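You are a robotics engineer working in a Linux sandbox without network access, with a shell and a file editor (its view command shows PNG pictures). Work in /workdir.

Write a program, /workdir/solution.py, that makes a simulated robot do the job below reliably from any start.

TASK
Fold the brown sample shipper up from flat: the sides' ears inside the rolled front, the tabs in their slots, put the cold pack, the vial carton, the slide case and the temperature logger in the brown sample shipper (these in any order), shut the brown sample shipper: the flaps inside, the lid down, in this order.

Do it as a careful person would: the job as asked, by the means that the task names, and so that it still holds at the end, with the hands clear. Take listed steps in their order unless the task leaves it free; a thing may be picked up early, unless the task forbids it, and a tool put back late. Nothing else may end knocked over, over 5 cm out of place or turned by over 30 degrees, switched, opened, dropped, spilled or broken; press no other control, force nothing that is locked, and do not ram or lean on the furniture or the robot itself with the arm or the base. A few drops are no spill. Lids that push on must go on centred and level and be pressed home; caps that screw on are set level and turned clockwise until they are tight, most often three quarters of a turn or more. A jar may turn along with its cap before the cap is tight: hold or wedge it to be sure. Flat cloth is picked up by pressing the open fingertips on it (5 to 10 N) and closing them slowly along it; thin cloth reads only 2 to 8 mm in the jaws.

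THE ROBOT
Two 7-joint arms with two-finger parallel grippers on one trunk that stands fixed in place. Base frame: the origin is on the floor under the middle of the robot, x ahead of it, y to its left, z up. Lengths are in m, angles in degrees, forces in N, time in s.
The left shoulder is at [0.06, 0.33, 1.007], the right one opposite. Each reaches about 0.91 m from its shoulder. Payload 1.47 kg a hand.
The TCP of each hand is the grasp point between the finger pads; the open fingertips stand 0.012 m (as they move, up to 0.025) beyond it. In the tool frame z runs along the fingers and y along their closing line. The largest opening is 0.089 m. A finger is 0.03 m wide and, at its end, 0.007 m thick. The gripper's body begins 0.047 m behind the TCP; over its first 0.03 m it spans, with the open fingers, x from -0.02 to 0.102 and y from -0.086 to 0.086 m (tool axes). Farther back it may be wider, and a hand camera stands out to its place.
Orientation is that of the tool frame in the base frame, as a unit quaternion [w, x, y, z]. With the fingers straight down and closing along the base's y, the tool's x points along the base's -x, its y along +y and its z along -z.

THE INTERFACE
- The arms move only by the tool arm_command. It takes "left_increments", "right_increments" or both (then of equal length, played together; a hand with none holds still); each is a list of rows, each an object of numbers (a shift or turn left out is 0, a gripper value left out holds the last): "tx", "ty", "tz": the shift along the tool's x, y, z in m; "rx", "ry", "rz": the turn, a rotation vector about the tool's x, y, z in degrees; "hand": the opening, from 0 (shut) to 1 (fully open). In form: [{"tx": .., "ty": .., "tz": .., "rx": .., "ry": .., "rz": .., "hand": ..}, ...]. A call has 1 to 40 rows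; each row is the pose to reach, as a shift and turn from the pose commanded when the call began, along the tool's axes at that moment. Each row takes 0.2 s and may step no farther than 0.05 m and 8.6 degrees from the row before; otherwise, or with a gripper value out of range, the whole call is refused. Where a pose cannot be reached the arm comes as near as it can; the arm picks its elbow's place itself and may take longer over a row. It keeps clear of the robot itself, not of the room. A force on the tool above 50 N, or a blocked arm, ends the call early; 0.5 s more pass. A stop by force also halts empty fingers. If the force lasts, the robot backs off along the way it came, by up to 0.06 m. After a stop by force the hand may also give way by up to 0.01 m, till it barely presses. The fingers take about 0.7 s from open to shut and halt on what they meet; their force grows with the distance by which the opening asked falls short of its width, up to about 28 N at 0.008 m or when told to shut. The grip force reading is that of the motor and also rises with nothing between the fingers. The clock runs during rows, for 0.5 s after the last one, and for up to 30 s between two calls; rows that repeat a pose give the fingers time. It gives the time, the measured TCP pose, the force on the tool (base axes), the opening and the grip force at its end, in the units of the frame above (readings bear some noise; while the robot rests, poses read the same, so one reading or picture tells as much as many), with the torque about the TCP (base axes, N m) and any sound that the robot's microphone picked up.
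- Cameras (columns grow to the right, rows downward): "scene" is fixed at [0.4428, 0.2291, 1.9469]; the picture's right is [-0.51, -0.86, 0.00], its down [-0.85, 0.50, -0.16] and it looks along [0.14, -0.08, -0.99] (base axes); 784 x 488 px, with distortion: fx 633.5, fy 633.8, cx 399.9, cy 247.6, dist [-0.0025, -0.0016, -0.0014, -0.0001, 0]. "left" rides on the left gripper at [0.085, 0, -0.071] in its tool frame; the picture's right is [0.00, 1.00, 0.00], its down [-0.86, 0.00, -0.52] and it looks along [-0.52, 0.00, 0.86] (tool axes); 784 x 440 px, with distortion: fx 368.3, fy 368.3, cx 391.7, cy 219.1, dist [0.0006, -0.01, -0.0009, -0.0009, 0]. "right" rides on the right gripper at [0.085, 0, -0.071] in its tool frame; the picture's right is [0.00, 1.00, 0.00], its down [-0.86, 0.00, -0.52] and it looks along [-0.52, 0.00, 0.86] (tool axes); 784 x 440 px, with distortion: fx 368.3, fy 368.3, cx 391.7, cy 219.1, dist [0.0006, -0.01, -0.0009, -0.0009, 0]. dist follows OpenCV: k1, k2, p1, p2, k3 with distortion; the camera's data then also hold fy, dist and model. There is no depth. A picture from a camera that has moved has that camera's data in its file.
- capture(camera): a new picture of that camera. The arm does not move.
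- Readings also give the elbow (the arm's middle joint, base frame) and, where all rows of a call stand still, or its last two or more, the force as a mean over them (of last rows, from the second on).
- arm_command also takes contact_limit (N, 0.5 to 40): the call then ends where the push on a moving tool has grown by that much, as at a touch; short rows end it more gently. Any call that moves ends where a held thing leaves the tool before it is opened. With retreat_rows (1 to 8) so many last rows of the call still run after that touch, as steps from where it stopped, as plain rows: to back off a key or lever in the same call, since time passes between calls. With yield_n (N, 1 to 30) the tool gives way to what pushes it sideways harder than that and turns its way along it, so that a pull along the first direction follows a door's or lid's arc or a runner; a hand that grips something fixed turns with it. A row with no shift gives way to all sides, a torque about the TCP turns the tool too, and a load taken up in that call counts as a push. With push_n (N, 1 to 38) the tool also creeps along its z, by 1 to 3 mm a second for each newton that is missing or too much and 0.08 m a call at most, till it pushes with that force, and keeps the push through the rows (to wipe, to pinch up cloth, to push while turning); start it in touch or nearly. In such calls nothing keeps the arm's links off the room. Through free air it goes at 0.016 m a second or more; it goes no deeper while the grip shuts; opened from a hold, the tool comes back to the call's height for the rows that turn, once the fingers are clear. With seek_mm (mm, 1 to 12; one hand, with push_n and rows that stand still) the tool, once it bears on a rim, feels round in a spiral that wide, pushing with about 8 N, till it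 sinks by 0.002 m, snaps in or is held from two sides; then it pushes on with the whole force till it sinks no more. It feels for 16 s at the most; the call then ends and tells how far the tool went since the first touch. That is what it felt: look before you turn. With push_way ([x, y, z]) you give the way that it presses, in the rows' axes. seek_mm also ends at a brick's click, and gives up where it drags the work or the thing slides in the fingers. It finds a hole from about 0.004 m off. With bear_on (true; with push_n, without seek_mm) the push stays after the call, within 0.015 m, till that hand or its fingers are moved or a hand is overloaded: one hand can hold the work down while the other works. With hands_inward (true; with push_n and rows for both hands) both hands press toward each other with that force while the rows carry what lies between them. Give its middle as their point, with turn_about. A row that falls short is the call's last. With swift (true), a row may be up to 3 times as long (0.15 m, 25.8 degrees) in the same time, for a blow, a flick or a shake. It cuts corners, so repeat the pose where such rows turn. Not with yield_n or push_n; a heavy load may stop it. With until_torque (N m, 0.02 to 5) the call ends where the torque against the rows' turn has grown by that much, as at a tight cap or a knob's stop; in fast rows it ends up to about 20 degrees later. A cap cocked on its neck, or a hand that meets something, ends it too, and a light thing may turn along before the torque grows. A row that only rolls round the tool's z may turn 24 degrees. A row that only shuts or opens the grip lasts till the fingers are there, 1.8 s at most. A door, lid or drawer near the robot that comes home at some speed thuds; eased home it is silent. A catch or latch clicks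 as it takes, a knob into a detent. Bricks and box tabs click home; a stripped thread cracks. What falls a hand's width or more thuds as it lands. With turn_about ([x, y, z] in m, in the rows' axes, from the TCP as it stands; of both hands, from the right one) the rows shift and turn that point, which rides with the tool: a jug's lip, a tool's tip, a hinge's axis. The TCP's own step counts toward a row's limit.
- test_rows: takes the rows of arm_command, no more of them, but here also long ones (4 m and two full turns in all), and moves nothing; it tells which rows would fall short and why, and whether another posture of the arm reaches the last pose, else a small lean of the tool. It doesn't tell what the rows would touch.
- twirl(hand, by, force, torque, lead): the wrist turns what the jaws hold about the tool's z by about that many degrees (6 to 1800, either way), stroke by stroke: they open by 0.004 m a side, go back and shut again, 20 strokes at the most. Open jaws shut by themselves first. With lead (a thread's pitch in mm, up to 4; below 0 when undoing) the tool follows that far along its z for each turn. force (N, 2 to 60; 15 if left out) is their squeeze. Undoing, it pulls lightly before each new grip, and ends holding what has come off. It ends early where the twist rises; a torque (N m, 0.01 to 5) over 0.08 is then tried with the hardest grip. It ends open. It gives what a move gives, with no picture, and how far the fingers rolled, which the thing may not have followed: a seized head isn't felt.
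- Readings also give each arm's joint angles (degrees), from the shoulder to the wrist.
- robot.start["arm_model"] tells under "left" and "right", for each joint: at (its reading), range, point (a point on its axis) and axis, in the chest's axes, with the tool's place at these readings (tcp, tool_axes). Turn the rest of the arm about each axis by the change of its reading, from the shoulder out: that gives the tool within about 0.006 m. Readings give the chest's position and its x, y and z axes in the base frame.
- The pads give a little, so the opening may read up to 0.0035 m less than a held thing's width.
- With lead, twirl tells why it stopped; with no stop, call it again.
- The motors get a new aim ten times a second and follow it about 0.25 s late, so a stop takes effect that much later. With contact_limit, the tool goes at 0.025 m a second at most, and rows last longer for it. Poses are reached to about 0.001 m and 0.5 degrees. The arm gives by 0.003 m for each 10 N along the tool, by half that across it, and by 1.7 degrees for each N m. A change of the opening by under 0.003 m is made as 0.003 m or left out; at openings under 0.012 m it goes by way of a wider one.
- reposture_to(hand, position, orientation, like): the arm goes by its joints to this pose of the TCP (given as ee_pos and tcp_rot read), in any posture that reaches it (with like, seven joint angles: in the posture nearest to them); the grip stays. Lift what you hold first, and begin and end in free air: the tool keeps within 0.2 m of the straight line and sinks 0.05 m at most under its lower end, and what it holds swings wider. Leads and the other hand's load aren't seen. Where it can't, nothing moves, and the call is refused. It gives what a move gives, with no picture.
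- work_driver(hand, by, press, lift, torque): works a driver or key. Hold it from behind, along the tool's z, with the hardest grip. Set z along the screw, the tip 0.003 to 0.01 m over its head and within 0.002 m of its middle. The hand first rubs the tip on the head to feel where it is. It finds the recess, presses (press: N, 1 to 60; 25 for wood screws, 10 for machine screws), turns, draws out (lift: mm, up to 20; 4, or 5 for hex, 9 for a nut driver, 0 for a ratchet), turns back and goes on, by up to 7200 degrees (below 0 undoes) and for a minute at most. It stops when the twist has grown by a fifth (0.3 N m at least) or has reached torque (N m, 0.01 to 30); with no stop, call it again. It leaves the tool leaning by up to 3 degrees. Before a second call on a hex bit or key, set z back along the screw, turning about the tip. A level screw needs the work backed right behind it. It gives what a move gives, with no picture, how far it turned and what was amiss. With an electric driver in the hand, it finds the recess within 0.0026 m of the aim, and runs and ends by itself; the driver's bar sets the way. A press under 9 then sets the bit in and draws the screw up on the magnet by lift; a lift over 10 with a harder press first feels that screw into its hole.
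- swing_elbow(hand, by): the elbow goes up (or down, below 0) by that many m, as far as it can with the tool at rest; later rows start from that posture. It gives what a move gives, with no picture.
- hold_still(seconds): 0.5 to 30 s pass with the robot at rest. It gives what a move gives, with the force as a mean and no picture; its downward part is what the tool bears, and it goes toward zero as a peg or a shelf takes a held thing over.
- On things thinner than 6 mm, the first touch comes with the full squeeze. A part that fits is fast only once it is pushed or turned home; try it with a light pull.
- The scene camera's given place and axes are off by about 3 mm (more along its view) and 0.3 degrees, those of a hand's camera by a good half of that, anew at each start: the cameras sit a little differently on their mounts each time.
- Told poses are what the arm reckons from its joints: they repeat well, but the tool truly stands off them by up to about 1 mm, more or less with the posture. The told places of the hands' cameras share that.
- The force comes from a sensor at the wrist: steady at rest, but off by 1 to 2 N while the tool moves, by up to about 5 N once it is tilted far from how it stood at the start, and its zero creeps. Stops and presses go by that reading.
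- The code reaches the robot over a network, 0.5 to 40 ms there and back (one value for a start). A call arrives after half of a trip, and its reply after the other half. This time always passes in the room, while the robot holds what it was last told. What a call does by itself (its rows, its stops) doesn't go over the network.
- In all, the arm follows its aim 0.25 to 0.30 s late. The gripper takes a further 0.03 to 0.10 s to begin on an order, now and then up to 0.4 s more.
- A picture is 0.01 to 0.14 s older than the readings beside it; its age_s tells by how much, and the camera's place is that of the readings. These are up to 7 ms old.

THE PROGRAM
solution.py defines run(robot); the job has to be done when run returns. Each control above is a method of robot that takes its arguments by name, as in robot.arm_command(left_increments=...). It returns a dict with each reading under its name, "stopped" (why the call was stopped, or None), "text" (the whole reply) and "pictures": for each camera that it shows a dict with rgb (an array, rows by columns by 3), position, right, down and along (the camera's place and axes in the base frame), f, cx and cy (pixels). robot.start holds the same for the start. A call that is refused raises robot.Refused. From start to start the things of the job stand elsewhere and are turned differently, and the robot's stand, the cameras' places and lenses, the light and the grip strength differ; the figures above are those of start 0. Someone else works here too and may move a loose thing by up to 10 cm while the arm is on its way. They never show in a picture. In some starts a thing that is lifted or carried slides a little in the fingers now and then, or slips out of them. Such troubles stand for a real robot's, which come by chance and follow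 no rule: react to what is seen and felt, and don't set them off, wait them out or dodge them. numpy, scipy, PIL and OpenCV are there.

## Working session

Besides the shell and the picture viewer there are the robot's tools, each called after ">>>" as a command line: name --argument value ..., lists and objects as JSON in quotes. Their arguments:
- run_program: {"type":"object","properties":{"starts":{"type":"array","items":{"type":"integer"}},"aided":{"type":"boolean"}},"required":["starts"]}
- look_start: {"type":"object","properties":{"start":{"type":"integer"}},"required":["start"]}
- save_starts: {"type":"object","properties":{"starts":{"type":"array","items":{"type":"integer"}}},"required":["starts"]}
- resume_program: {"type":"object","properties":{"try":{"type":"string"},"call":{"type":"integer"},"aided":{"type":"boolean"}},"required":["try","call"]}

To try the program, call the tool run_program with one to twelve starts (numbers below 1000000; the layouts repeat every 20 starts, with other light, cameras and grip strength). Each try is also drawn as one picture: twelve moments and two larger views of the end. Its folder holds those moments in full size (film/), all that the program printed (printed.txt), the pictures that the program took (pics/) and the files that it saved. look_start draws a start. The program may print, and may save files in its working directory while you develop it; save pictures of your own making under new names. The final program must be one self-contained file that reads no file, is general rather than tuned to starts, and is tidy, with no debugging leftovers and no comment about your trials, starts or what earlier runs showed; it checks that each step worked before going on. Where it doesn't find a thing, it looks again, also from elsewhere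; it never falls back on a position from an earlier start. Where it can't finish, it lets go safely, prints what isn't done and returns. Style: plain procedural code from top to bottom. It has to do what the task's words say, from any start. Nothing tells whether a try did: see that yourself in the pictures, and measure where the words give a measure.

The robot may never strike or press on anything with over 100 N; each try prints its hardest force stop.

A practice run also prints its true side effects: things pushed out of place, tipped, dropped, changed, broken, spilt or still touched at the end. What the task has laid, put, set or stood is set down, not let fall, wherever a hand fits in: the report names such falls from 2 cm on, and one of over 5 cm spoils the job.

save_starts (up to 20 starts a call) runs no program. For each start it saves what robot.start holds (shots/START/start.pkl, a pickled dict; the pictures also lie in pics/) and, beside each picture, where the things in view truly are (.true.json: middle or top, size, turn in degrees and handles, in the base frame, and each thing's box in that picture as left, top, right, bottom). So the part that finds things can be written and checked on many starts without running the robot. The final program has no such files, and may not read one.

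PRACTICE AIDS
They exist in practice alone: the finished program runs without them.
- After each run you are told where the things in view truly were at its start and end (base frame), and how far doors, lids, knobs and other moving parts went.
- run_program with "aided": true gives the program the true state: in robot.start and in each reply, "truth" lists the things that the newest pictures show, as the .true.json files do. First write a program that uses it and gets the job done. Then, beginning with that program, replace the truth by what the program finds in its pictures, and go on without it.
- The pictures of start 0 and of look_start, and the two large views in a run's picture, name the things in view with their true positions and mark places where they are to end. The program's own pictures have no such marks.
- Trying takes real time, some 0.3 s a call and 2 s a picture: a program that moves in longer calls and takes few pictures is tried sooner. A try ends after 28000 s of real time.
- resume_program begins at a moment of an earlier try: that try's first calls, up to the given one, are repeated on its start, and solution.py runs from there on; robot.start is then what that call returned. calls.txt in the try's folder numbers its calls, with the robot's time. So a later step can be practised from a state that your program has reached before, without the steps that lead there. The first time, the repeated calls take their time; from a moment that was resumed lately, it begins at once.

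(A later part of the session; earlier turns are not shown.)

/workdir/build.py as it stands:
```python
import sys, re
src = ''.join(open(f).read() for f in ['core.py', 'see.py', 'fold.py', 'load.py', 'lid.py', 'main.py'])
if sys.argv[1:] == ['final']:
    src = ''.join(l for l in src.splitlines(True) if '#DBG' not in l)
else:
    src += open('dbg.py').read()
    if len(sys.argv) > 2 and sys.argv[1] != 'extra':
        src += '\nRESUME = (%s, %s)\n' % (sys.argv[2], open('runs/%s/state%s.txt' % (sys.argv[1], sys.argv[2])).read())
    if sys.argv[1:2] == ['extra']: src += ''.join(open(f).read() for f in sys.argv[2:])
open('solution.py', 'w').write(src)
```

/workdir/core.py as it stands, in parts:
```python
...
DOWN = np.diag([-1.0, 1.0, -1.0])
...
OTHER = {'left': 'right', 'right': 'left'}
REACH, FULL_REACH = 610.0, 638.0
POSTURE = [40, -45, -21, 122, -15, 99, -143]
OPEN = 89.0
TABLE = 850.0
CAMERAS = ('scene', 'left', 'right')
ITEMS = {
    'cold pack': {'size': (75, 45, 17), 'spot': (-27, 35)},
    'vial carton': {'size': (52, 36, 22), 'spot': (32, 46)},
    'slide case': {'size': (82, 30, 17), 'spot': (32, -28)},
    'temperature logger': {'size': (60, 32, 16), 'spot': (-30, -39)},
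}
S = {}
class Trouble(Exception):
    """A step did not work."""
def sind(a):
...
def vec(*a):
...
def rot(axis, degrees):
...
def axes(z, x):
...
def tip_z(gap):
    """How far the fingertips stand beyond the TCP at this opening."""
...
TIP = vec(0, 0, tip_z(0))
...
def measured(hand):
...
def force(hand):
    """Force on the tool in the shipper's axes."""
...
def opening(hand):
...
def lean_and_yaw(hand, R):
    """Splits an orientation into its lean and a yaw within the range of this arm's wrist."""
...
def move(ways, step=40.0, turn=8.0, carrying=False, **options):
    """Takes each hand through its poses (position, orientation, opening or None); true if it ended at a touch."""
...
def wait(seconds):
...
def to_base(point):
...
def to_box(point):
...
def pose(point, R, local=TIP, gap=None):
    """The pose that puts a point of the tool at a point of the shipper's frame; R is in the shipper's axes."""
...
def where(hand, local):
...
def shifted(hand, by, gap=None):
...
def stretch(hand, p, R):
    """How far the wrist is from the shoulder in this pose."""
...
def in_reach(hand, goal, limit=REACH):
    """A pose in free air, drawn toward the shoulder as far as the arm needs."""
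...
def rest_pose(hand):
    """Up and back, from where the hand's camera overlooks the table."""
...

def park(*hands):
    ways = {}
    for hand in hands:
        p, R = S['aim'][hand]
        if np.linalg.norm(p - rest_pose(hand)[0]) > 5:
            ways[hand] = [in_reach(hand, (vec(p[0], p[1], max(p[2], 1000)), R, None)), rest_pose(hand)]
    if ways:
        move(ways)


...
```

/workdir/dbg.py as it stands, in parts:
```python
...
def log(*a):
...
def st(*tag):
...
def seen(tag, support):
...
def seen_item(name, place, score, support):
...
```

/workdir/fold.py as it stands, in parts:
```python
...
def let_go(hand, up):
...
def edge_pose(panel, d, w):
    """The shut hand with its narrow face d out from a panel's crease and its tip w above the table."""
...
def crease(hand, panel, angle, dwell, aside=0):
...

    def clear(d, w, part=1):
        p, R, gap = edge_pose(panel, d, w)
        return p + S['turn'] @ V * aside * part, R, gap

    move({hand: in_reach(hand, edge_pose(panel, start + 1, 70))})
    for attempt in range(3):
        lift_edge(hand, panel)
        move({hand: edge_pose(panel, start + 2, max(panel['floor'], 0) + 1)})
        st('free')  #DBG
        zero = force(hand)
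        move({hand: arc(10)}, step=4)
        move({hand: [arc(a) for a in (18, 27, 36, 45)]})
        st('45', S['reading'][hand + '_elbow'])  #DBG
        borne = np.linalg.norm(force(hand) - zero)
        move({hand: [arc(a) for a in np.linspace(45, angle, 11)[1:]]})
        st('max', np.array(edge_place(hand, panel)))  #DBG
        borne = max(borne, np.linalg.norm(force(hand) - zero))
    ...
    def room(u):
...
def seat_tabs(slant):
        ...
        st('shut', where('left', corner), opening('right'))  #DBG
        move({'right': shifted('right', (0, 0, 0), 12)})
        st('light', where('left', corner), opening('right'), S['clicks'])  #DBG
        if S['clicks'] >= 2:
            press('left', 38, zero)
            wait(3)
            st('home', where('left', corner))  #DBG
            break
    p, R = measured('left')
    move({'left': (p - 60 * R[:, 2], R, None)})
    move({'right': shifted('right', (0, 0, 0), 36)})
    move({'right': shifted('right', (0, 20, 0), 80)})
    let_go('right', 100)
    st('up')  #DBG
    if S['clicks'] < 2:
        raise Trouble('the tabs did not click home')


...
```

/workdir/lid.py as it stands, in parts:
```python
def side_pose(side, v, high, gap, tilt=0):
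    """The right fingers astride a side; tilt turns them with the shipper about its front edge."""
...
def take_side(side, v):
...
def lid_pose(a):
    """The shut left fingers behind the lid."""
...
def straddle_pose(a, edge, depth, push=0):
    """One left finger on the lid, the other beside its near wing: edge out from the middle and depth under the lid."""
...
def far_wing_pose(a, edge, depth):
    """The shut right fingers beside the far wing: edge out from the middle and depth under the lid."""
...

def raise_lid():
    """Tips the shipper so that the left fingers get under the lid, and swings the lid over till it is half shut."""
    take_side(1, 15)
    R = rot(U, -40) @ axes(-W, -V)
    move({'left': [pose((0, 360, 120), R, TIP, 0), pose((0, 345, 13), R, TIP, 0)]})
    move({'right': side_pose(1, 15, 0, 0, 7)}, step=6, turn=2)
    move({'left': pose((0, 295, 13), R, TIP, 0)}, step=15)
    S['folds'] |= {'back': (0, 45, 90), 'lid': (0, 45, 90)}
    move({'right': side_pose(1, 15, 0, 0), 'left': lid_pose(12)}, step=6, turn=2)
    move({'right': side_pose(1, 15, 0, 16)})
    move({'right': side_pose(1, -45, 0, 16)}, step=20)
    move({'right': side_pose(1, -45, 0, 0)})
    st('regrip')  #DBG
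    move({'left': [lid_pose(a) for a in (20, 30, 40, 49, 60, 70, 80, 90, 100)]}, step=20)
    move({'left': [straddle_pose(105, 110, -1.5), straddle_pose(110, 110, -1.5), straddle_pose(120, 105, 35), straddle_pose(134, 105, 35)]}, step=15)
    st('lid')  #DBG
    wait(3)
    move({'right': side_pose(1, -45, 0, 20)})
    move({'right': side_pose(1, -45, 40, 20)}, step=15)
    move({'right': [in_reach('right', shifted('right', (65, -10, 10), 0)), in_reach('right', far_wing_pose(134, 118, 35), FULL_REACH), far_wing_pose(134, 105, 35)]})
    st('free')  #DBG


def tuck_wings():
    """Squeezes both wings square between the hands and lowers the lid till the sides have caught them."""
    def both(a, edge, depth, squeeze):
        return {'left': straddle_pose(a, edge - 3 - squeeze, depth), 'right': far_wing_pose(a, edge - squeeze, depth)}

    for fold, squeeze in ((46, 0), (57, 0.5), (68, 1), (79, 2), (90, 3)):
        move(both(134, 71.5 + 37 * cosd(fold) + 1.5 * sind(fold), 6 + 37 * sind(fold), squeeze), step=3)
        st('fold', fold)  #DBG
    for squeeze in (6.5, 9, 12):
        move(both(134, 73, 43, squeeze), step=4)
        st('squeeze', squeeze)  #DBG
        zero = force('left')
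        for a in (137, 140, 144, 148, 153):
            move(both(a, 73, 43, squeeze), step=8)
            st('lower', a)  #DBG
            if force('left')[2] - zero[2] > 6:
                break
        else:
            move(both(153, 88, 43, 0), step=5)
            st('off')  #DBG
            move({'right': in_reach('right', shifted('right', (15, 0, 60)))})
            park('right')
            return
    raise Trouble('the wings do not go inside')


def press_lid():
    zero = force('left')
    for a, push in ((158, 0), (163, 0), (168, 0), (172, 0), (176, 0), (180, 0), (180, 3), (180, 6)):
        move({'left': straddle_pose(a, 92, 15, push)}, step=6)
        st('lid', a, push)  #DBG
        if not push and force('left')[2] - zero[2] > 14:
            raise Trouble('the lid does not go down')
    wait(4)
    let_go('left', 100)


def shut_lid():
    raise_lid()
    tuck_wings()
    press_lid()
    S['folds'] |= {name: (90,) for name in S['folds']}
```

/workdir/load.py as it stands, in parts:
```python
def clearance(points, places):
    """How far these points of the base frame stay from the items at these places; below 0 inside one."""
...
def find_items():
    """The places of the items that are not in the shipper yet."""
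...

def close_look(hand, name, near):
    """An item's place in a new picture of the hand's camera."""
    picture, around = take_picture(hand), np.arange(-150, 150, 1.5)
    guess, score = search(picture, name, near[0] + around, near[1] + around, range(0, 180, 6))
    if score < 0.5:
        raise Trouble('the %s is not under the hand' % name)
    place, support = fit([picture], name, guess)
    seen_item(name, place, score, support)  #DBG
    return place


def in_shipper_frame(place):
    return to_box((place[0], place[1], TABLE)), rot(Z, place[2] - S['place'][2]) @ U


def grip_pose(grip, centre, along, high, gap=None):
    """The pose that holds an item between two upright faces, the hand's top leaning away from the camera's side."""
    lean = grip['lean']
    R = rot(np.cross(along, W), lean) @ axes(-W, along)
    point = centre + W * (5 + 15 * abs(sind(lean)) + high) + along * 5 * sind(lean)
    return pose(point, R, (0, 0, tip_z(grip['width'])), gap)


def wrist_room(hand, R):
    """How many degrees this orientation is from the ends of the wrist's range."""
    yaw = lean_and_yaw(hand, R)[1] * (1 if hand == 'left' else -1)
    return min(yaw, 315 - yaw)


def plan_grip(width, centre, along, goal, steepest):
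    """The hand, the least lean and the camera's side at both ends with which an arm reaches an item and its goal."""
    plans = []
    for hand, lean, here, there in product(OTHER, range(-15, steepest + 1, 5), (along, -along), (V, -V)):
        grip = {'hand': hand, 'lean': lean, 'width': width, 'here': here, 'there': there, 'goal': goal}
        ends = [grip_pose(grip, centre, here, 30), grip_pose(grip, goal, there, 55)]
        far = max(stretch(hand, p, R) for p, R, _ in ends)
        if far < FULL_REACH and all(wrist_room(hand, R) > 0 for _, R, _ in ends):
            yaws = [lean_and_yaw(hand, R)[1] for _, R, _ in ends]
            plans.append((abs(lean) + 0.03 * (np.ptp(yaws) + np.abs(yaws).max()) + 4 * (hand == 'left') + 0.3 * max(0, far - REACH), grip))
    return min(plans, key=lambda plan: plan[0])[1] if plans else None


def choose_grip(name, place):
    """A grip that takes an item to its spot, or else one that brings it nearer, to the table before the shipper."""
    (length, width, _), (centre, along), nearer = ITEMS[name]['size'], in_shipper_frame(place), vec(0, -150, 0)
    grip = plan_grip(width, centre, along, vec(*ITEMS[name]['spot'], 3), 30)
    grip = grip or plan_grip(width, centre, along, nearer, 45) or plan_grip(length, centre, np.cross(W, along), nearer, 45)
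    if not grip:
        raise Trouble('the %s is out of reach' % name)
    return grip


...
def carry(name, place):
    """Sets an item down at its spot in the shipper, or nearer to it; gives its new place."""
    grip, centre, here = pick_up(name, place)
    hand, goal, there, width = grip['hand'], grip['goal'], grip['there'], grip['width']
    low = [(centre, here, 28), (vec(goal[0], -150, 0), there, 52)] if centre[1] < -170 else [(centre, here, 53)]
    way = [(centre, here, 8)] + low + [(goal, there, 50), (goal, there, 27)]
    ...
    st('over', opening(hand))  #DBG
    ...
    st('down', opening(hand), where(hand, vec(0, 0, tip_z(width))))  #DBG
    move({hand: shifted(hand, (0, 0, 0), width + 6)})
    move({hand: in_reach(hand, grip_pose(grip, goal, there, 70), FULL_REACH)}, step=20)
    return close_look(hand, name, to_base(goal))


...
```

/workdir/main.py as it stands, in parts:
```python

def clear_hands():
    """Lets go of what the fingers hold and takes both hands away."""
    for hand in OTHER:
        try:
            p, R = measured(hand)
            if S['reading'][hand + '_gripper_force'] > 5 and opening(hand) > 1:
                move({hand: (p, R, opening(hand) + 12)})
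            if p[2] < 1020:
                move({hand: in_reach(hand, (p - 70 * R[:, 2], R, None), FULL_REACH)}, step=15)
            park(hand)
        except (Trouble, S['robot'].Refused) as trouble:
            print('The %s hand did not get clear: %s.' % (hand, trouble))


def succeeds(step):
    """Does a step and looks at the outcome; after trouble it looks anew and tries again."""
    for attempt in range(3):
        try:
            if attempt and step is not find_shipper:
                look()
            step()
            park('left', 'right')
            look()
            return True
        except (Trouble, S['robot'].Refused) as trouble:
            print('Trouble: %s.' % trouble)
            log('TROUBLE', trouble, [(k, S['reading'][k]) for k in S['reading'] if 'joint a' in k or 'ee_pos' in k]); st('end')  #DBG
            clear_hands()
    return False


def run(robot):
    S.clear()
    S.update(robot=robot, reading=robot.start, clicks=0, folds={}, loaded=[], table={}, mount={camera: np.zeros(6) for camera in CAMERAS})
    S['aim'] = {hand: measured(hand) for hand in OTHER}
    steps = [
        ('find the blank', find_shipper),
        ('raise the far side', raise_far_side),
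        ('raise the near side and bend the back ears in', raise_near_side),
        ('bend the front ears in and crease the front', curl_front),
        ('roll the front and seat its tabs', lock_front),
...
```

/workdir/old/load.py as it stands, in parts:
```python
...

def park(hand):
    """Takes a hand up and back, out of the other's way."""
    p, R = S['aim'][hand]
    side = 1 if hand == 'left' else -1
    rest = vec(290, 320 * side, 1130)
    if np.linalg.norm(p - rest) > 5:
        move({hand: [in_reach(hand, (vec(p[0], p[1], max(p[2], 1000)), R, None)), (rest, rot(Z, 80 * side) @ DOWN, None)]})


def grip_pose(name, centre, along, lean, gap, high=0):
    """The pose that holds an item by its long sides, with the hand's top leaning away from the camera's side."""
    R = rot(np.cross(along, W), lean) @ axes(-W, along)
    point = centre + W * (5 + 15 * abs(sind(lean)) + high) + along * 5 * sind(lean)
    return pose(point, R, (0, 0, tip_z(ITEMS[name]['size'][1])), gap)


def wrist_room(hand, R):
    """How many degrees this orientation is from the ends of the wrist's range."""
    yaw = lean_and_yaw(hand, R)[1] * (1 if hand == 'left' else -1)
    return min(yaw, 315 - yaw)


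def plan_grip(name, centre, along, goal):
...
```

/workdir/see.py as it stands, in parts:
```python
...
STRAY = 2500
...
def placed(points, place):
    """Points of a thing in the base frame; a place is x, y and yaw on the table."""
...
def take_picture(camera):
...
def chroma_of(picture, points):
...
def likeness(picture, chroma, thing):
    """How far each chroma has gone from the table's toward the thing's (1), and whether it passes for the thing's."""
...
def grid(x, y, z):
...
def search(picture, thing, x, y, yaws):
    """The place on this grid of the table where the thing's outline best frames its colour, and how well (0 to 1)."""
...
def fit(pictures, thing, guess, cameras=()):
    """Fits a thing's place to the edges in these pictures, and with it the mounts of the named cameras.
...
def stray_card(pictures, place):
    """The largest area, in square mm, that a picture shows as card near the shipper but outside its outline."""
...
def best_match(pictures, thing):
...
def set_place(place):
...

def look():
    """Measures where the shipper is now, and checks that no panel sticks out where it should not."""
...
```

```bash
cd /workdir; sed -n '/===== 4/,/===== 5/p' runs/048_start20/log.txt | grep -v "stops so far\|STOP\|EXTRA" | cut -c1-200; python3 jt.py 048_start20 left 313 352 -1 | cut -c1-170
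```

```text
===== 4 roll the front and seat its tabs 269.5 call 172
277.9 sq 50 88.8 L(1 -0 0) R(0 0 -0) 
283.4 sq 47 82.0 L(0 -0 2) R(0 0 -0) LS=76 RS=76
284.4 sq 44 72.0 L(0 -0 3) R(0 0 -0) LS=83 RS=83
285.7 sq 41 67.2 L(-0 -0 3) R(0 0 -0) LS=86 RS=86
286.4 sq 38 60.5 L(0 0 4) R(0 0 -0) LS=90 RS=90
294.3 sq L(1 -0 11) R(0 0 -0) LS=92 RS=92
301.1 roll 35 6 70 40.0 0.0 L(1 -0 9) R(0 -1 2) 
302.3 roll 50 6 72 40.0 0.1 L(0 -0 9) R(-1 -1 1) FW=61 IW=69
303.4 roll 65 8 74 40.0 0.1 L(1 -0 9) R(-0 -1 1) FW=73
304.6 roll 78 10 76 40.0 0.0 L(1 -0 9) R(-1 -1 1) FW=85
305.7 roll 88 12 78 40.0 0.1 L(0 -0 9) R(-1 -1 2) FW=90 WT=4 IW=80
306.9 roll 90 15 80 40.300000000000004 0.7 L(0 -0 9) R(-1 -0 2) IW=89
307.8 roll 90 30 82 37.199999999999996 0.7 L(1 -1 9) R(0 -0 2) WT=6 IW=102
308.8 roll 90 42 86 34.7 1.3 L(-0 -0 9) R(-1 -0 3) IW=116
309.9 roll 90 52 92 25.5 2.0 L(0 -0 9) R(0 -1 4) WT=8 IW=131
311.1 roll 90 60 98 24.9 4.1 L(1 0 8) R(-1 -0 10) WT=12
313.1 g 19.900000000000002 22.7 L(0 -0 9) R(0 1 10) LFe=91 WT=17 IW=139
lean 10 0 20
336.8 pressed [-61.7 -93.   42.7] L(-0 11 33) R(-1 -1 -0) LS=89 RS=89 RFe=90 WT=54 IW=121 | (4 -6) 3.9 2
338.3 shut [-61.9 -93.2  42.4] 9.5 L(-0 11 32) R(-2 -5 1) WT=57 | (5 -7) 3.9 2
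339.6 light [-62.4 -94.3  40.7] 12.9 0 L(2 8 29) R(-1 0 2) WT=55 IW=119 | (1 -7) 5.9 1
341.3 pressed [-61.7 -95.3  40.6] L(-2 13 40) R(-1 -2 2) IW=121 | (1 -8) 5.9 1
342.2 shut [-61.4 -95.6  40.3] 10.4 L(-0 12 38) R(-3 -6 3) WT=58 | (3 -9) 4.9 1
343.5 light [-61.  -95.9  39.8] 13.2 0 L(0 11 37) R(-2 -1 0) IW=118 | (-1 -7) 6.9 1
345.2 pressed [-61.1 -96.7  39.4] L(-2 16 44) R(-4 -4 0) IW=120 | (-1 -8) 6.9 2
346.1 shut [-60.6 -97.1  39.4] 10.9 L(-1 16 43) R(-4 -7 1)  | (1 -9) 5.9 2
347.4 light [ -62.3 -100.2   36.1] 14.3 0 L(-0 9 35) R(-2 -4 1) WT=61 IW=118 | (-6 -10) 9.9 7
349.7 pressed [ -61.8 -100.5   36. ] L(-2 14 44) R(-1 -5 0)  | (-6 -11) 9.9 7
350.7 shut [ -61.6 -100.6   36. ] 13.2 L(-1 13 43) R(-2 -7 0)  | (-5 -11) 9.9 7
352.0 light [ -61.8 -101.8   36. ] 15.100000000000001 0 L(-1 11 43) R(-1 -3 1) WT=65 IW=115 | (-7 -11) 10.9 7
359.2 up L(0 -0 -0) R(-0 1 1) LS=79 RS=78 LFe=87 RFe=86 FW=52 WT=33 IW=76 | (-8 16) -0.1 
TROUBLE the tabs did not click home [('left_ee_pos', [0.4679, 0.185, 0.9508]), ('left_joint angles', [-91.9, 62.1, 115.3, 159.0, -111.3, 55.7, -80.9]), ('right_ee_pos', [0.5543, 0.175, 0.9901]), ('rig
359.2 end L(0 -0 -0) R(-0 1 1) LS=79 RS=78 LFe=87 RFe=86 LBe=92 RBe=90 FW=52 WT=33 IW=76 BW=-1? LID=0? LW=0? RW=0? | (-8 16) -0.1 
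   look [577.  292.   -0.3] err [ 0.   1.  -0.3] n 73 [148, 159, 0] stray [0, 0, 0] call 238
378.1 sq 50 88.8 L(0 -0 -0) R(-0 0 -0) 
379.2 sq 47 82.0 L(0 -0 2) R(-0 0 -0) 
380.2 sq 44 71.7 L(1 -0 2) R(-0 0 -0) LS=85 RS=85
381.5 sq 41 68.0 L(0 0 4) R(-0 0 -0) LS=88 RS=88
382.8 sq 38 63.3 L(1 -0 4) R(-0 1 -0) RS=91
388.0 sq L(0 0 11) R(-0 0 -0) LS=92 LFe=89
395.5 roll 35 6 70 40.0 0.1 L(1 0 10) R(-0 0 0) 
396.6 roll 50 6 72 40.0 0.0 L(1 0 10) R(-1 0 0) 
397.8 roll 65 8 74 40.0 0.1 L(1 0 10) R(-1 1 0) 
398.9 roll 78 10 76 40.0 0.1 L(1 -0 11) R(-0 1 1) 
400.1 roll 88 12 78 40.300000000000004 0.4 L(1 0 10) R(-0 -1 1) FW=66
401.2 roll 90 15 80 40.300000000000004 1.0 L(1 0 10) R(0 -2 1) FW=85
402.2 roll 90 30 82 38.1 0.7 L(1 0 10) R(-1 -2 2) FW=87
403.1 roll 90 42 86 31.9 0.9 L(0 -0 10) R(-0 -1 3) FW=89 WT=38 IW=87
404.3 roll 90 52 92 26.9 0.9 L(0 0 10) R(-0 -1 4) WT=43 IW=99
407.0 roll 90 60 98 22.1 2.1 L(0 -0 12) R(-1 -2 3) WT=47 IW=109
409.1 g 9.5 20.8 L(1 0 11) R(-0 -4 4) RBe=92 FW=91 WT=55 IW=123
TROUBLE the left hand cannot reach [('left_ee_pos', [0.5485, 0.4628, 1.0046]), ('left_joint angles', [-169.3, -6.5, 152.6, 103.8, 3.3, 70.6, -175.5]), ('right_ee_pos', [0.5814, 0.2069, 0.8888]), ('rig
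419.8 end L(1 1 -0) R(-1 0 2) LS=92 RS=92 LFe=90 RFe=86? LBe=93 RBe=91? FW=91 WT=59 IW=120 BW=0 LID=0 LW=1? RW=0? | (1 3) 0.3 
look failed [577.  292.   -0.3] 5 [14940, 17404, 0]
   look [533.6 252.   -3.2] err [ 0.6  1.  -0.2] n 85 [149, 185, 0] stray [76, 0, 108] call 276
441.9 sq 50 88.8 L(1 -0 -0) R(-0 -0 -0) LS=79 RS=80 LFe=88 FW=89? WT=47? IW=78
442.9 sq 47 82.0 L(1 0 2) R(-0 -0 -0) LS=82 RS=82
444.4 sq 44 75.30000000000001 L(1 0 3) R(-0 -0 -0) LS=86 RS=85
445.6 sq 41 69.7 L(0 -0 4) R(-0 0 -0) LS=90 RS=88
446.9 sq 38 59.6 L(-1 0 5) R(-0 0 -0) LS=92 RS=91
448.6 sq L(1 0 11) R(-0 -0 -0) RFe=89
455.4 roll 35 6 70 39.5 0.1 L(1 0 8) R(-0 -0 0) FW=52 WT=33
456.6 roll 50 6 72 39.5 0.1 L(1 0 8) R(-0 -0 0) 
457.7 roll 65 8 74 39.5 0.1 L(1 -0 8) R(-0 -0 0) 
458.9 roll 78 10 76 39.5 0.0 L(1 0 8) R(-0 0 0) 
460.0 roll 88 12 78 40.0 0.4 L(1 0 8) R(-0 -1 0) FW=67
461.2 roll 90 15 80 40.0 1.1 L(1 0 8) R(-0 -2 1) FW=86
462.1 roll 90 30 82 37.5 1.0 L(1 0 8) R(-1 -2 2) LFe=90 FW=88
463.1 roll 90 42 86 32.5 1.4 L(1 0 8) R(-1 -2 3) FW=90 WT=39 IW=87
464.2 roll 90 52 92 26.9 1.3 L(1 0 7) R(-1 -2 3) WT=43 IW=99
466.5 roll 90 60 98 21.6 1.0 L(1 -0 7) R(-0 -1 0) RBe=93 WT=47 IW=111
468.1 g 9.5 22.3 L(1 1 6) R(1 -2 1) LBe=95 WT=54 IW=124
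lean 10 0 4
487.4 pressed [-63.7 -83.9  49.2] L(1 0 23) R(1 -1 -0) LS=88 RS=88 LBe=93 RBe=91 WT=67 IW=113 | (-1 3) 0.2 
493.0 shut [-63.9 -83.7  48.8] 9.5 L(1 1 23) R(0 -1 0) WT=71 IW=109 | (-1 3) 0.2 
493.7 light [-63.9 -83.6  47.8] 12.0 2 L(2 1 21) R(-0 0 0) WT=82 IW=97 | (-1 3) 0.2 
499.1 home [-63.9 -83.2  46.2] L(1 1 37) R(-0 0 0) LS=90 RS=90 WT=94 IW=87 | (-1 3) 0.2 
504.7 up L(0 0 -0) R(-1 1 0) WT=92 | (-9 3) -0.8 
   look [525.9 257.5  -4. ] err [ 0.9  1.5 -0. ] n 238 [350, 348, 0] stray [0, 0, 80] call 323
===== 5 put in item 1 509.6 call 323
 313.1 [583. 362. 895.] [ 27.  17. -34. 111.  12.  55.  78.] elb [ 187.  297. 1274.] F [ 0. -0.  9.] aim [582. 361. 891.]
 314.4 [582. 362. 897.] [ 28.  16. -34. 111.  11.  55.  78.] elb [ 185.  298. 1275.] F [1. 0. 2.] aim [583. 362. 898.]
 315.7 [582. 362. 943.] [ 28.  13. -34. 107.   8.  62.  80.] elb [ 170.  305. 1283.] F [ 0. -0. -0.] aim [583. 362. 945.]
 317.0 [583. 362. 945.] [ 28.  13. -34. 107.   9.  62.  80.] elb [ 171.  305. 1282.] F [ 0. -0. -0.] aim [583. 362. 945.]
 326.5 [ 555.  445. 1004.] [ -80.   56.  102.  100.  -55.   94. -156.] elb [ 150.  556. 1179.] F [ 0.  0. -0.] aim [ 555.  445. 1005.]
 329.3 [519. 204. 938.] [ -87.   60.  106.  150. -114.   52.  -85.] elb [ 123.  575. 1164.] F [-1. 18.  8.] aim [515. 194. 935.]
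 331.7 [514. 194. 935.] [ -86.   60.  105.  151. -114.   52.  -85.] elb [ 129.  572. 1166.] F [-2. -2. -2.] aim [515. 194. 935.]
 332.8 [513. 192. 927.] [ -85.   60.  104.  151. -116.   52.  -83.] elb [ 133.  571. 1166.] F [ 0. -0.  0.] aim [513. 192. 927.]
 334.0 [513. 190. 923.] [ -84.   60.  103.  151. -117.   52.  -82.] elb [ 136.  570. 1166.] F [2. 1. 6.] aim [512. 189. 919.]
 335.1 [513. 190. 921.] [ -84.   59.  103.  151. -118.   52.  -81.] elb [ 138.  569. 1167.] F [-0.  6. 18.] aim [511. 187. 911.]
 336.1 [514. 188. 920.] [ -83.   59.  102.  151. -120.   53.  -79.] elb [ 140.  568. 1167.] F [-0.  9. 30.] aim [509. 184. 904.]
 336.8 [514. 187. 920.] [ -83.   59.  102.  151. -120.   53.  -79.] elb [ 142.  566. 1168.] F [-0. 11. 33.] aim [509. 182. 902.]
 338.3 [514. 186. 919.] [ -83.   59.  102.  151. -120.   53.  -79.] elb [ 143.  566. 1169.] F [-0. 11. 32.] aim [509. 182. 902.]
 339.6 [514. 185. 918.] [ -82.   59.  102.  151. -120.   53.  -79.] elb [ 144.  566. 1168.] F [ 2.  8. 29.] aim [509. 182. 902.]
 340.3 [514. 185. 918.] [ -82.   59.  102.  151. -120.   53.  -79.] elb [ 144.  566. 1168.] F [ 2.  8. 29.] aim [509. 182. 902.]
 341.3 [514. 184. 918.] [ -82.   59.  102.  151. -120.   53.  -78.] elb [ 145.  565. 1169.] F [-2. 13. 40.] aim [509. 179. 897.]
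 342.2 [515. 184. 917.] [ -82.   59.  102.  151. -120.   53.  -78.] elb [ 146.  565. 1169.] F [-0. 12. 38.] aim [509. 179. 897.]
 343.5 [515. 184. 917.] [ -82.   59.  102.  151. -121.   53.  -78.] elb [ 146.  565. 1168.] F [ 0. 11. 37.] aim [509. 179. 897.]
 344.4 [515. 184. 917.] [ -82.   59.  102.  151. -120.   53.  -78.] elb [ 147.  565. 1169.] F [ 0. 10. 37.] aim [509. 179. 897.]
 345.2 [515. 183. 916.] [ -81.   58.  102.  151. -120.   54.  -78.] elb [ 148.  563. 1170.] F [-2. 16. 44.] aim [509. 177. 894.]
 346.1 [516. 182. 916.] [ -81.   58.  102.  151. -121.   54.  -78.] elb [ 148.  563. 1170.] F [-1. 16. 43.] aim [509. 177. 894.]
 347.4 [514. 180. 913.] [ -81.   59.  101.  151. -122.   53.  -77.] elb [ 150.  565. 1167.] F [-0.  9. 35.] aim [509. 177. 894.]
 348.7 [514. 180. 913.] [ -81.   59.  101.  151. -122.   53.  -77.] elb [ 150.  565. 1166.] F [ 0.  9. 35.] aim [509. 177. 894.]
 349.7 [514. 180. 913.] [ -81.   59.  101.  151. -122.   53.  -76.] elb [ 151.  564. 1167.] F [-2. 14. 44.] aim [508. 175. 889.]
 350.7 [514. 179. 913.] [ -81.   59.  100.  151. -123.   53.  -76.] elb [ 151.  564. 1167.] F [-1. 13. 43.] aim [508. 175. 889.]
 352.0 [514. 178. 913.] [ -80.   59.  101.  151. -122.   53.  -76.] elb [ 152.  564. 1167.] F [-1. 11. 43.] aim [508. 175. 889.]
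```

```bash
cd /workdir; python3 jt.py 048_start20 right 311 337 -1 | cut -c1-170; python3 - <<'EOF'
import json
for l in open('runs/048_start20/log.jsonl'):
    r=json.loads(l)
    if 326<r['t']<334: print(r['t'], r['left_wrist_torque'], r['left_tcp_rot'], r['right_wrist_torque'], r['right_grip_width'])
EOF
grep -h "^lean" runs/04[5-8]*/log.txt | sort | uniq -c; grep -A3 "^lean" runs/04[567]*start{0,20,40,60,1,41,10,150}/log.txt 2>/dev/null | cut -c1-170
```

```text
 311.1 [591. 194. 904.] [ 58.  53. -18.  56.  -0.  58.  49.] elb [ 213. -115. 1144.] F [-0. -0. 10.] aim [591. 193. 895.]
 312.3 [591. 193. 898.] [ 58.  53. -18.  57.  -1.  57.  49.] elb [ 212. -115. 1145.] F [ 0.  0. 10.] aim [591. 192. 889.]
 313.1 [590. 192. 897.] [ 58.  53. -18.  58.  -1.  57.  49.] elb [ 212. -115. 1145.] F [ 0.  1. 10.] aim [591. 190. 888.]
 314.4 [591. 191. 895.] [ 58.  53. -18.  58.  -1.  57.  49.] elb [ 213. -115. 1145.] F [-0. -0.  9.] aim [591. 190. 888.]
 315.7 [590. 190. 894.] [ 58.  53. -18.  58.  -1.  58.  49.] elb [ 213. -115. 1145.] F [-0.  0.  1.] aim [591. 190. 888.]
 317.0 [592. 190. 894.] [ 58.  53. -18.  58.  -1.  57.  49.] elb [ 214. -115. 1145.] F [-2. -1.  7.] aim [591. 190. 888.]
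 326.5 [592. 191. 892.] [ 58.  53. -18.  58.  -1.  57.  49.] elb [ 213. -115. 1145.] F [-1. -0.  5.] aim [591. 190. 888.]
 329.3 [598. 182. 892.] [ 57.  50. -18.  63.  -1.  52.  46.] elb [ 212. -122. 1156.] F [ -0. -16.   5.] aim [591. 190. 888.]
 331.7 [599. 181. 893.] [ 57.  50. -17.  62.  -0.  54.  46.] elb [ 214. -123. 1155.] F [2. 2. 2.] aim [591. 190. 888.]
 332.8 [599. 180. 893.] [ 57.  50. -17.  63.  -0.  53.  46.] elb [ 213. -123. 1156.] F [ 0. -0.  2.] aim [591. 190. 888.]
 334.0 [599. 181. 893.] [ 57.  50. -17.  62.  -0.  53.  46.] elb [ 214. -123. 1156.] F [-0. -0.  1.] aim [591. 190. 888.]
 335.1 [599. 181. 893.] [ 57.  50. -17.  62.  -0.  53.  46.] elb [ 214. -123. 1156.] F [ 0.  0. -0.] aim [591. 190. 888.]
 336.1 [599. 181. 893.] [ 57.  50. -17.  63.  -0.  53.  46.] elb [ 214. -123. 1156.] F [-0. -0. -0.] aim [591. 190. 888.]
 336.8 [599. 181. 893.] [ 57.  50. -17.  63.  -0.  53.  46.] elb [ 214. -123. 1156.] F [-0. -1. -0.] aim [591. 190. 888.]
326.5 [-0.01, 0.07, -0.01] [0.003, -0.001, 1.0, 0.001] [-0.19, 0.05, -0.02] 0.0092
329.3 [-0.37, -0.01, -0.02] [0.409, -0.044, 0.908, -0.08] [0.96, -0.36, 1.41] 0.0092
331.7 [0.05, -0.02, 0.02] [0.406, -0.034, 0.91, -0.08] [-0.17, 0.18, -0.19] 0.0129
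332.8 [0.02, 0.06, 0.03] [0.405, -0.035, 0.91, -0.079] [-0.12, -0.06, -0.06] 0.0123
      6 lean 10 0 0
      1 lean 10 0 20
      1 lean 10 0 4
      1 lean 20 8 0
```

```bash
cd /workdir; grep "vial\|TROUBLE" runs/048_start27/log.txt | cut -c1-150; cat runs/048_start27/printed.txt; python3 sheet.py v/a.png 2 1 runs/048_start27/pics/284_right.png runs/048_start27/pics/309_right.png
```

```text
search vial carton [ 455.  -157.5  102. ] 0.99
TROUBLE stopped in row 7 (left hand): the force on the tool passed its limit at 72 N (the readings are from after the stop) (hand on the other arm); t
search vial carton [ 455. -159.  102.] 0.99
search vial carton [ 455. -159.  102.] 0.99
search vial carton [ 455. -159.  102.] 0.99
vial carton right 0 [32. 46.  3.]
   item vial carton [ -95.2 -256.8] err (array([1.6, 1. , 0.2]), 0.861, 0) 0.84 9 call 249
TROUBLE the vial carton is not in the fingers [('left_ee_pos', [0.3299, 0.3302, 1.1298]), ('left_joint angles', [36.5, -42.7, -21.2, 122.6, -14.2, 97.
search vial carton [ 419.  -202.5  102. ] 0.99
search vial carton [ 417.5 -205.5  102. ] 0.99
vial carton right 0 [32. 46.  3.]
   item vial carton [-147.  -285.7] err (array([ 3.4,  1.6, -0. ]), 0.861, 0) 0.91 18 call 273
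   item vial carton [34.2 45.3] err (array([ 1.9,  0.5, -0.3]), 0.864, 0) 0.97 18 call 281
Trouble: stopped in row 7 (left hand): the force on the tool passed its limit at 72 N (the readings are from after the stop) (hand on the other arm); the commanded pose is now the measured one.
Trouble: the vial carton is not in the fingers.
The shipper is folded, loaded and shut.
```

View /workdir/v/a.png

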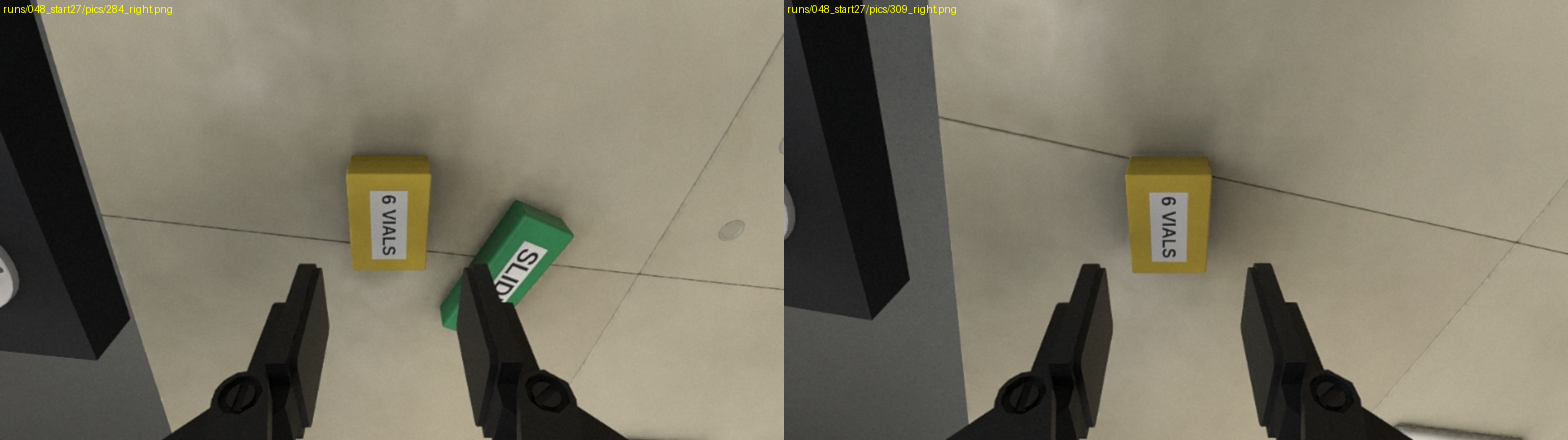

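```bash
cd /workdir; mkdir -p bak; cp core.py see.py fold.py load.py lid.py main.py bak/; python3 - <<'EOF'
import re
def sub(f, a, b):
    s = open(f).read(); assert s.count(a) == 1, (f, a, s.count(a)); open(f, 'w').write(s.replace(a, b))
sub('core.py', "'spot': (-27, 35)", "'spot': (-27, 38)")
sub('core.py', "'spot': (32, 46)", "'spot': (32, 50)")
sub('core.py', "'spot': (32, -28)", "'spot': (32, -23)")
sub('core.py', "'spot': (-30, -39)", "'spot': (-30, -35)")
s = open('core.py').read()
s = s[:s.index('def park(')] + '''def park(hand):
    p, R = S['aim'][hand]
    if np.linalg.norm(p - rest_pose(hand)[0]) > 5:
        move({hand: [in_reach(hand, (vec(p[0], p[1], max(p[2], 1000)), R, None)), rest_pose(hand)]})


def unwind(hand):
    """Brings an arm to rest in the posture that the ranges of its joints are reckoned from."""
    p, R, _ = rest_pose(hand)
    if np.abs(np.subtract(S['reading'][hand + '_joint angles'], POSTURE)).max() > 12:
        turn = np.roll(Rotation.from_matrix(R).as_quat(), 1)
        S['reading'] = S['robot'].reposture_to(hand=hand, position=(p / 1000).tolist(), orientation=turn.tolist(), like=POSTURE)
        S['aim'] = {hand: measured(hand) for hand in OTHER}
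        log('   unwound', hand, S['reading'][hand + '_joint angles'], S['reading']['stopped'])  #DBG


def rest():
    for hand in ('right', 'left'):
        park(hand)
    for hand in OTHER:
        unwind(hand)
'''
open('core.py', 'w').write(s)
sub('see.py', """    for hand in OTHER:
        unwind(hand)
    pictures = [take_picture(camera) for camera in CAMERAS]
    for picture in pictures:
        S['table']""", """    for hand in OTHER:
        unwind(hand)
    rest()
    pictures = [take_picture(camera) for camera in CAMERAS]
    for picture in pictures:
        S['table']""")
sub('fold.py', "        move({hand: edge_pose(panel, start + 2, max(panel['floor'], 0) + 1)})\n",
 "        move({hand: edge_pose(panel, start + 2, 7)})\n        move({hand: edge_pose(panel, start + 2, max(panel['floor'], 0) + 1)}, step=3)\n")
sub('fold.py', """    p, R = measured('left')
    move({'left': (p - 60 * R[:, 2], R, None)})
    move({'right': shifted('right', (0, 0, 0), 36)})""", """    let_go('left', 15)
    move({'left': way[1::-1]})
    park('left')
    move({'right': shifted('right', (0, 0, 0), 36)})""")

s = open('load.py').read()
s = s[:s.index('def close_look')] + '''def in_shipper_frame(place):
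    return to_box((place[0], place[1], TABLE)), rot(Z, place[2] - S['place'][2]) @ U


def close_look(hand, name, near):
    """An item's place in a new picture of the hand's camera, taken from the label in the middle of its top."""
    picture, around, (length, width, height) = take_picture(hand), np.arange(-150, 150, 1.5), ITEMS[name]['size']
    guess, score = search(picture, name, near[0] + around, near[1] + around, range(0, 180, 6))
    if score < 0.5:
        raise Trouble('the %s is not under the hand' % name)
    floor = 3 * all(np.abs(in_shipper_frame(guess)[0][:2]) < (76, 91))
    x, y = (np.arange(-side / 2 - 6, side / 2 + 6, 0.4) for side in (length, width))
    coloured = likeness(picture, chroma_of(picture, placed(grid(x, y, floor + height), guess)), name)[0] > 0.5
    for outline in cv2.findContours(coloured.astype(np.uint8), cv2.RETR_LIST, cv2.CHAIN_APPROX_NONE)[0]:
        (column, row), sides, turn = cv2.minAreaRect(outline)
        if np.abs(0.4 * np.sort(sides) - (0.5 * width, 0.72 * length)).max() < 4:
            middle = placed(vec(x[0] + 0.4 * row, y[0] + 0.4 * column, 0), guess)
            seen_item(name, vec(middle[0], middle[1], guess[2] - (turn + 45) % 90 + 45), score, 'label')  #DBG
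            return vec(middle[0], middle[1], guess[2] - (turn + 45) % 90 + 45)
    seen_item(name, fit([picture], name, guess)[0], score, 'NO LABEL')  #DBG
    return fit([picture], name, guess)[0]


def grip_pose(grip, centre, along, high, gap=None):
    """The pose that holds an item between two upright faces, the hand's top leaning away from the camera's side."""
    lean = grip['lean']
    R = rot(np.cross(along, W), lean) @ axes(-W, along)
    point = centre + W * (5 + 15 * abs(sind(lean)) + high) + along * 5 * sind(lean)
    return pose(point, R, (0, 0, tip_z(grip['width'])), gap)


def wrist_room(hand, R):
    """How many degrees this orientation is from the ends of the wrist's range."""
    yaw = lean_and_yaw(hand, R)[1] * (1 if hand == 'left' else -1)
    return min(yaw, 315 - yaw)


def finger_room(name, side):
    """How far the fingers stay from the other items when they take this one by its width (side 1) or its length (0)."""
    half, others = ITEMS[name]['size'][side] / 2, {other: place for other, place in S['items'].items() if other != name}
    fingers = grid((-15, 0, 15), (-half - 18, -half - 7, half + 7, half + 18), 0) @ rot(Z, 90 - 90 * side)
    return clearance(placed(fingers, S['items'][name]), others)


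def plan_grip(name, side, goal, steepest):
    """The hand, the least lean and the camera's side at both ends with which an arm reaches an item and its goal."""
    plans, (centre, along) = [], in_shipper_frame(S['items'][name] + (0, 0, 90 - 90 * side))
    for hand, lean, here, there in product(OTHER, range(-15, steepest + 1, 5), (along, -along), (V, -V)):
        grip = {'hand': hand, 'lean': lean, 'width': ITEMS[name]['size'][side], 'here': here, 'there': there, 'goal': goal}
        ends = [grip_pose(grip, centre, here, 30), grip_pose(grip, goal, there, 55)]
        far = max(stretch(hand, p, R) for p, R, _ in ends)
        if far < FULL_REACH and all(wrist_room(hand, R) > 0 for _, R, _ in ends):
            yaws = [lean_and_yaw(hand, R)[1] for _, R, _ in ends]
            plans.append((abs(lean) + 0.03 * (np.ptp(yaws) + np.abs(yaws).max()) + 4 * (hand == 'left') + 0.3 * max(0, far - REACH), grip))
    return min(plans, key=lambda plan: plan[0])[1] if plans else None


def choose_grip(name):
    """A grip that takes an item to its spot, or else one that brings it to the free table before the shipper."""
    choices = [(1, vec(*ITEMS[name]['spot'], 3), 30), (1, BEFORE_SHIPPER, 45), (0, BEFORE_SHIPPER, 45)]
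    for choice in sorted(choices, key=lambda choice: -min(finger_room(name, choice[0]), -5)):
        grip = plan_grip(name, *choice)
        if grip:
            return grip
    raise Trouble('the %s is out of reach' % name)


def make_way(hand):
    side = 1 if hand == 'left' else -1
    aside = vec(300, 470 * side, 1130)
    if np.linalg.norm(S['aim'][hand][0] - aside) > 5:
        park(hand)
        move({hand: (aside, rot(Z, 50 * side) @ DOWN, OPEN)})


def pick_up(name):
    """Looks at an item from close by and grips it; gives the grip, the item's middle and the camera's side."""
    for _ in range(3):
        grip, before = choose_grip(name), S['items'][name]
        hand, here, width = grip['hand'], grip['here'], grip['width']
        log(name, hand, grip['lean'], grip['goal'], width, round(finger_room(name, 1)))  #DBG
        make_way(OTHER[hand])
        move({hand: [in_reach(hand, grip_pose(grip, in_shipper_frame(before)[0], here, high, width + 10), FULL_REACH) for high in (110, 60)]})
        place = S['items'][name] = close_look(hand, name, before)
        if np.linalg.norm((place - before)[:2]) < 15 and abs(sind(place[2] - before[2])) < 0.25:
            break
    else:
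        raise Trouble('the %s does not stay in place' % name)
    centre, along = in_shipper_frame(place)
    here = max((rot(W, turn) @ along for turn in (0, 90, 180, 270)), key=lambda way: way @ here)
    move({hand: grip_pose(grip, centre, here, 24)})
    if move({hand: grip_pose(grip, centre, here, 0)}, contact_limit=4):
        st('met', where(hand, vec(0, 0, tip_z(width))))  #DBG
        move({hand: shifted(hand, (0, 0, 0), width + 3)})
        if move({hand: grip_pose(grip, centre, here, 0)}, contact_limit=8):
            raise Trouble('the fingers met something on the way to the %s' % name)
    move({hand: grip_pose(grip, centre, here, 0, width - 9)})
    st('grip', opening(hand))  #DBG
    if abs(opening(hand) - width + 1) > 4:
        raise Trouble('the %s is not in the fingers' % name)
    return grip, centre, here


def carry(name):
    """Sets an item down at its spot in the shipper, or before the shipper, and looks where it has come to lie."""
    grip, centre, here = pick_up(name)
    hand, there, width = grip['hand'], grip['there'], grip['width']
    low = [(centre, here, 28), (vec(grip['goal'][0], -150, 0), there, 52)] if centre[1] < -170 else [(centre, here, 53)]
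    way = [(centre, here, 8)] + low
    for goal in (grip['goal'], BEFORE_SHIPPER):
        over = [(goal * (1, 1, 0), there, 53)]
        move({hand: [in_reach(hand, grip_pose(grip, *point), FULL_REACH) for point in way + over]}, carrying=True)
        st('over', opening(hand))  #DBG
        if abs(opening(hand) - width + 1) > 4:
            raise Trouble('the %s slipped out of the fingers' % name)
        move({hand: grip_pose(grip, goal, there, -4)}, carrying=True, contact_limit=3)
        st('down', opening(hand), where(hand, vec(0, 0, tip_z(width))))  #DBG
        if measured(hand)[0][2] < grip_pose(grip, goal, there, 12)[0][2]:
            break
        way = over
    move({hand: shifted(hand, (0, 0, 0), width + 6)})
    move({hand: in_reach(hand, grip_pose(grip, goal, there, 70), FULL_REACH)}, step=20)
    S['items'][name] = close_look(hand, name, to_base(goal))


def load_next():
    """Puts in the item that leaves the fingers most room."""
    S['items'] = find_items()
    name = max(S['items'], key=lambda name: finger_room(name, 1))
    for _ in range(4):
        carry(name)
        centre, along = in_shipper_frame(S['items'][name])
        if np.linalg.norm(centre[:2] - ITEMS[name]['spot']) < 6 and abs(along[0]) < 0.15:
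            S['loaded'].append(name)
            return
    raise Trouble('the %s is not at its spot' % name)
'''
open('load.py', 'w').write(s)
sub('core.py', "S = {}\n", "BEFORE_SHIPPER = np.array([0.0, -150.0, 0.0])\nS = {}\n")

s = open('lid.py').read()
a, b = s.index('def raise_lid'), s.index('def tuck_wings')
s = s[:a] + '''def get_under_lid():
    """Tips the shipper so that the left fingers get under the flat lid, and lifts the lid's end."""
    take_side(1, 15)
    R = rot(U, -40) @ axes(-W, -V)
    move({'left': [pose((0, 360, 120), R, TIP, 0), pose((0, 345, 13), R, TIP, 0)]})
    move({'right': side_pose(1, 15, 0, 0, 7)}, step=6, turn=2)
    move({'left': pose((0, 295, 13), R, TIP, 0)}, step=15)
    move({'right': side_pose(1, 15, 0, 0), 'left': lid_pose(12)}, step=6, turn=2)
    move({'right': side_pose(1, 15, 0, 16)})
    move({'right': side_pose(1, -45, 0, 16)}, step=20)
    move({'right': side_pose(1, -45, 0, 0)})
    st('regrip')  #DBG
    move({'left': [lid_pose(a) for a in (20, 30, 40, 49)]}, step=20)


def get_behind_lid():
    take_side(1, -45)
    p, R, _ = lid_pose(50)
    move({'left': [(p + S['turn'] @ by, R, 0) for by in (vec(0, 80, 70), vec(0, 60, 0))]})


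def swing_lid():
    """Swings the lid over till it is half shut, and brings a finger beside each wing."""
    move({'left': [lid_pose(a) for a in (60, 70, 80, 90, 100)]}, step=20)
    move({'left': [straddle_pose(105, 110, -1.5), straddle_pose(110, 110, -1.5), straddle_pose(120, 105, 35), straddle_pose(134, 105, 35)]}, step=15)
    st('lid')  #DBG
    wait(3)
    move({'right': side_pose(1, -45, 0, 20)})
    move({'right': side_pose(1, -45, 40, 20)}, step=15)
    move({'right': [in_reach('right', shifted('right', (65, -10, 10), 0)), in_reach('right', far_wing_pose(134, 118, 35), FULL_REACH), far_wing_pose(134, 105, 35)]})
    st('free')  #DBG


''' + s[b:s.index('def press_lid')] + '''def press_lid():
    """Presses the lid down till it is flush; it must get there with little force."""
    zero = force('left')
    for a, push in ((158, 0), (163, 0), (168, 0), (172, 0), (176, 0), (180, 0), (180, 3), (180, 6)):
        move({'left': straddle_pose(a, 92, 15, push)}, step=6)
        st('lid', a, push)  #DBG
        if force('left')[2] - zero[2] > (12 if a < 180 else 8 + 3 * push):
            raise Trouble('the lid does not go down')
    wait(4)
    let_go('left', 100)


def lid_state():
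    """How the lid stands in new pictures."""
    for state, back, lid in (('caught', (85, 92), (55, 75, 92)), ('raised', (35, 55, 75), (5, 35)), ('flat', (0, 15), (0, 10))):
        S['folds'] |= {'back': back, 'lid': lid}
        if shipper_found():
            return state
    raise Trouble('the lid does not look as it should')


def shut_lid():
    state = lid_state() if 'lid' in S['folds'] else 'flat'
    log('lid is', state)  #DBG
    S['folds'] |= {'back': (0, 45, 90), 'lid': (0, 45, 90)}
    if state == 'caught':
        p, R, _ = straddle_pose(150, 92, 15)
        move({'left': [(p + 70 * Z, R, OPEN), (p, R, OPEN)]})
    else:
        if state == 'flat':
            get_under_lid()
        else:
            get_behind_lid()
        swing_lid()
        tuck_wings()
    press_lid()
    S['folds'] |= {name: (90,) for name in S['folds']}
'''
open('lid.py', 'w').write(s)

s = open('see.py').read()
s = s[:s.index('def look():')] + '''def shipper_found():
    """Measures where the shipper is now; false if a panel sticks out where it should not."""
    pictures = S['pictures'] = [take_picture(camera) for camera in CAMERAS]
    for lost in (False, True):
        guess = best_match(pictures, 'shipper')[0] if lost else S['place']
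        place, support = fit(pictures, 'shipper', guess)
        place = place if support >= 20 else guess
        if stray_card(pictures, place) < STRAY and (support >= 20 or not lost):
            set_place(place)
            seen('look', support)  #DBG
            return True
        log('look failed', place, support, S['strays'])  #DBG
    return False


def look():
    if not shipper_found():
        raise Trouble('the shipper does not look as it should')
'''
open('see.py', 'w').write(s)

s = open('main.py').read()
s = '''

def clear_hands():
    """Sets down or lets go of what the fingers hold and takes both hands away."""
    for hand in ('right', 'left'):
        try:
            p, R = measured(hand)
            if S['reading'][hand + '_gripper_force'] > 5 and opening(hand) > 1:
                if opening(hand) > 25 and 'items' in S and hand == S['carrier']:
                    move({hand: (vec(p[0], p[1], TABLE + 20), R, None)}, contact_limit=3)
                p, R = measured(hand)
                move({hand: (p, R, opening(hand) + 12)})
            if p[2] < 1020:
                move({hand: in_reach(hand, (p - 70 * R[:, 2], R, None), FULL_REACH)}, step=15)
            park(hand)
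        except (Trouble, S['robot'].Refused) as trouble:
            print('The %s hand did not get clear: %s.' % (hand, trouble))


def succeeds(step):
    """Does a step and looks at the outcome; after trouble it looks anew and tries again."""
    before = dict(S['folds'])
    for attempt in range(4):
        try:
            if attempt and step is not find_shipper:
                rest()
                look()
            step()
            rest()
            if shipper_found():
                return True
            S['folds'] = {name: tuple({*angles, *before.get(name, (0,))}) for name, angles in S['folds'].items()}
            print('Trouble: the shipper does not look as it should.')
        except (Trouble, S['robot'].Refused) as trouble:
            print('Trouble: %s.' % trouble)
            log('TROUBLE', trouble, [(k, S['reading'][k]) for k in S['reading'] if 'joint a' in k or 'ee_pos' in k]); st('end')  #DBG
            clear_hands()
    return False


''' + s[s.index('def run('):]
s = s.replace("if opening(hand) > 25 and 'items' in S and hand == S['carrier']:", "if hand == S['carrier']:").replace("clicks=0, ", "clicks=0, carrier=None, ")
s = s.replace("            print('The %s hand did not get clear: %s.' % (hand, trouble))\n", "            print('The %s hand did not get clear: %s.' % (hand, trouble))\n    S['carrier'] = None\n")
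open('main.py', 'w').write(s)
sub('load.py', "    hand, there, width = grip['hand'], grip['there'], grip['width']\n", "    hand, there, width = grip['hand'], grip['there'], grip['width']\n    S['carrier'] = hand\n")
sub('load.py', "    move({hand: shifted(hand, (0, 0, 0), width + 6)})\n", "    move({hand: shifted(hand, (0, 0, 0), width + 6)})\n    S['carrier'] = None\n")
EOF
python3 build.py; python3 -c "import solution"; grep -n "park(" *.py | grep -v "^solution\|^e[0-9]\|^lib\|^j"
```

```text
core.py:220:def park(hand):
core.py:238:        park(hand)
fold.py:316:    park('left')
lid.py:149:            park('right')
load.py:88:        park(hand)
main.py:15:            park(hand)
p1.py:3:    park('left','right'); st('parked', S['reading']['left_joint angles'], S['reading']['right_joint angles'])
see.py:222:        park(hand)
```

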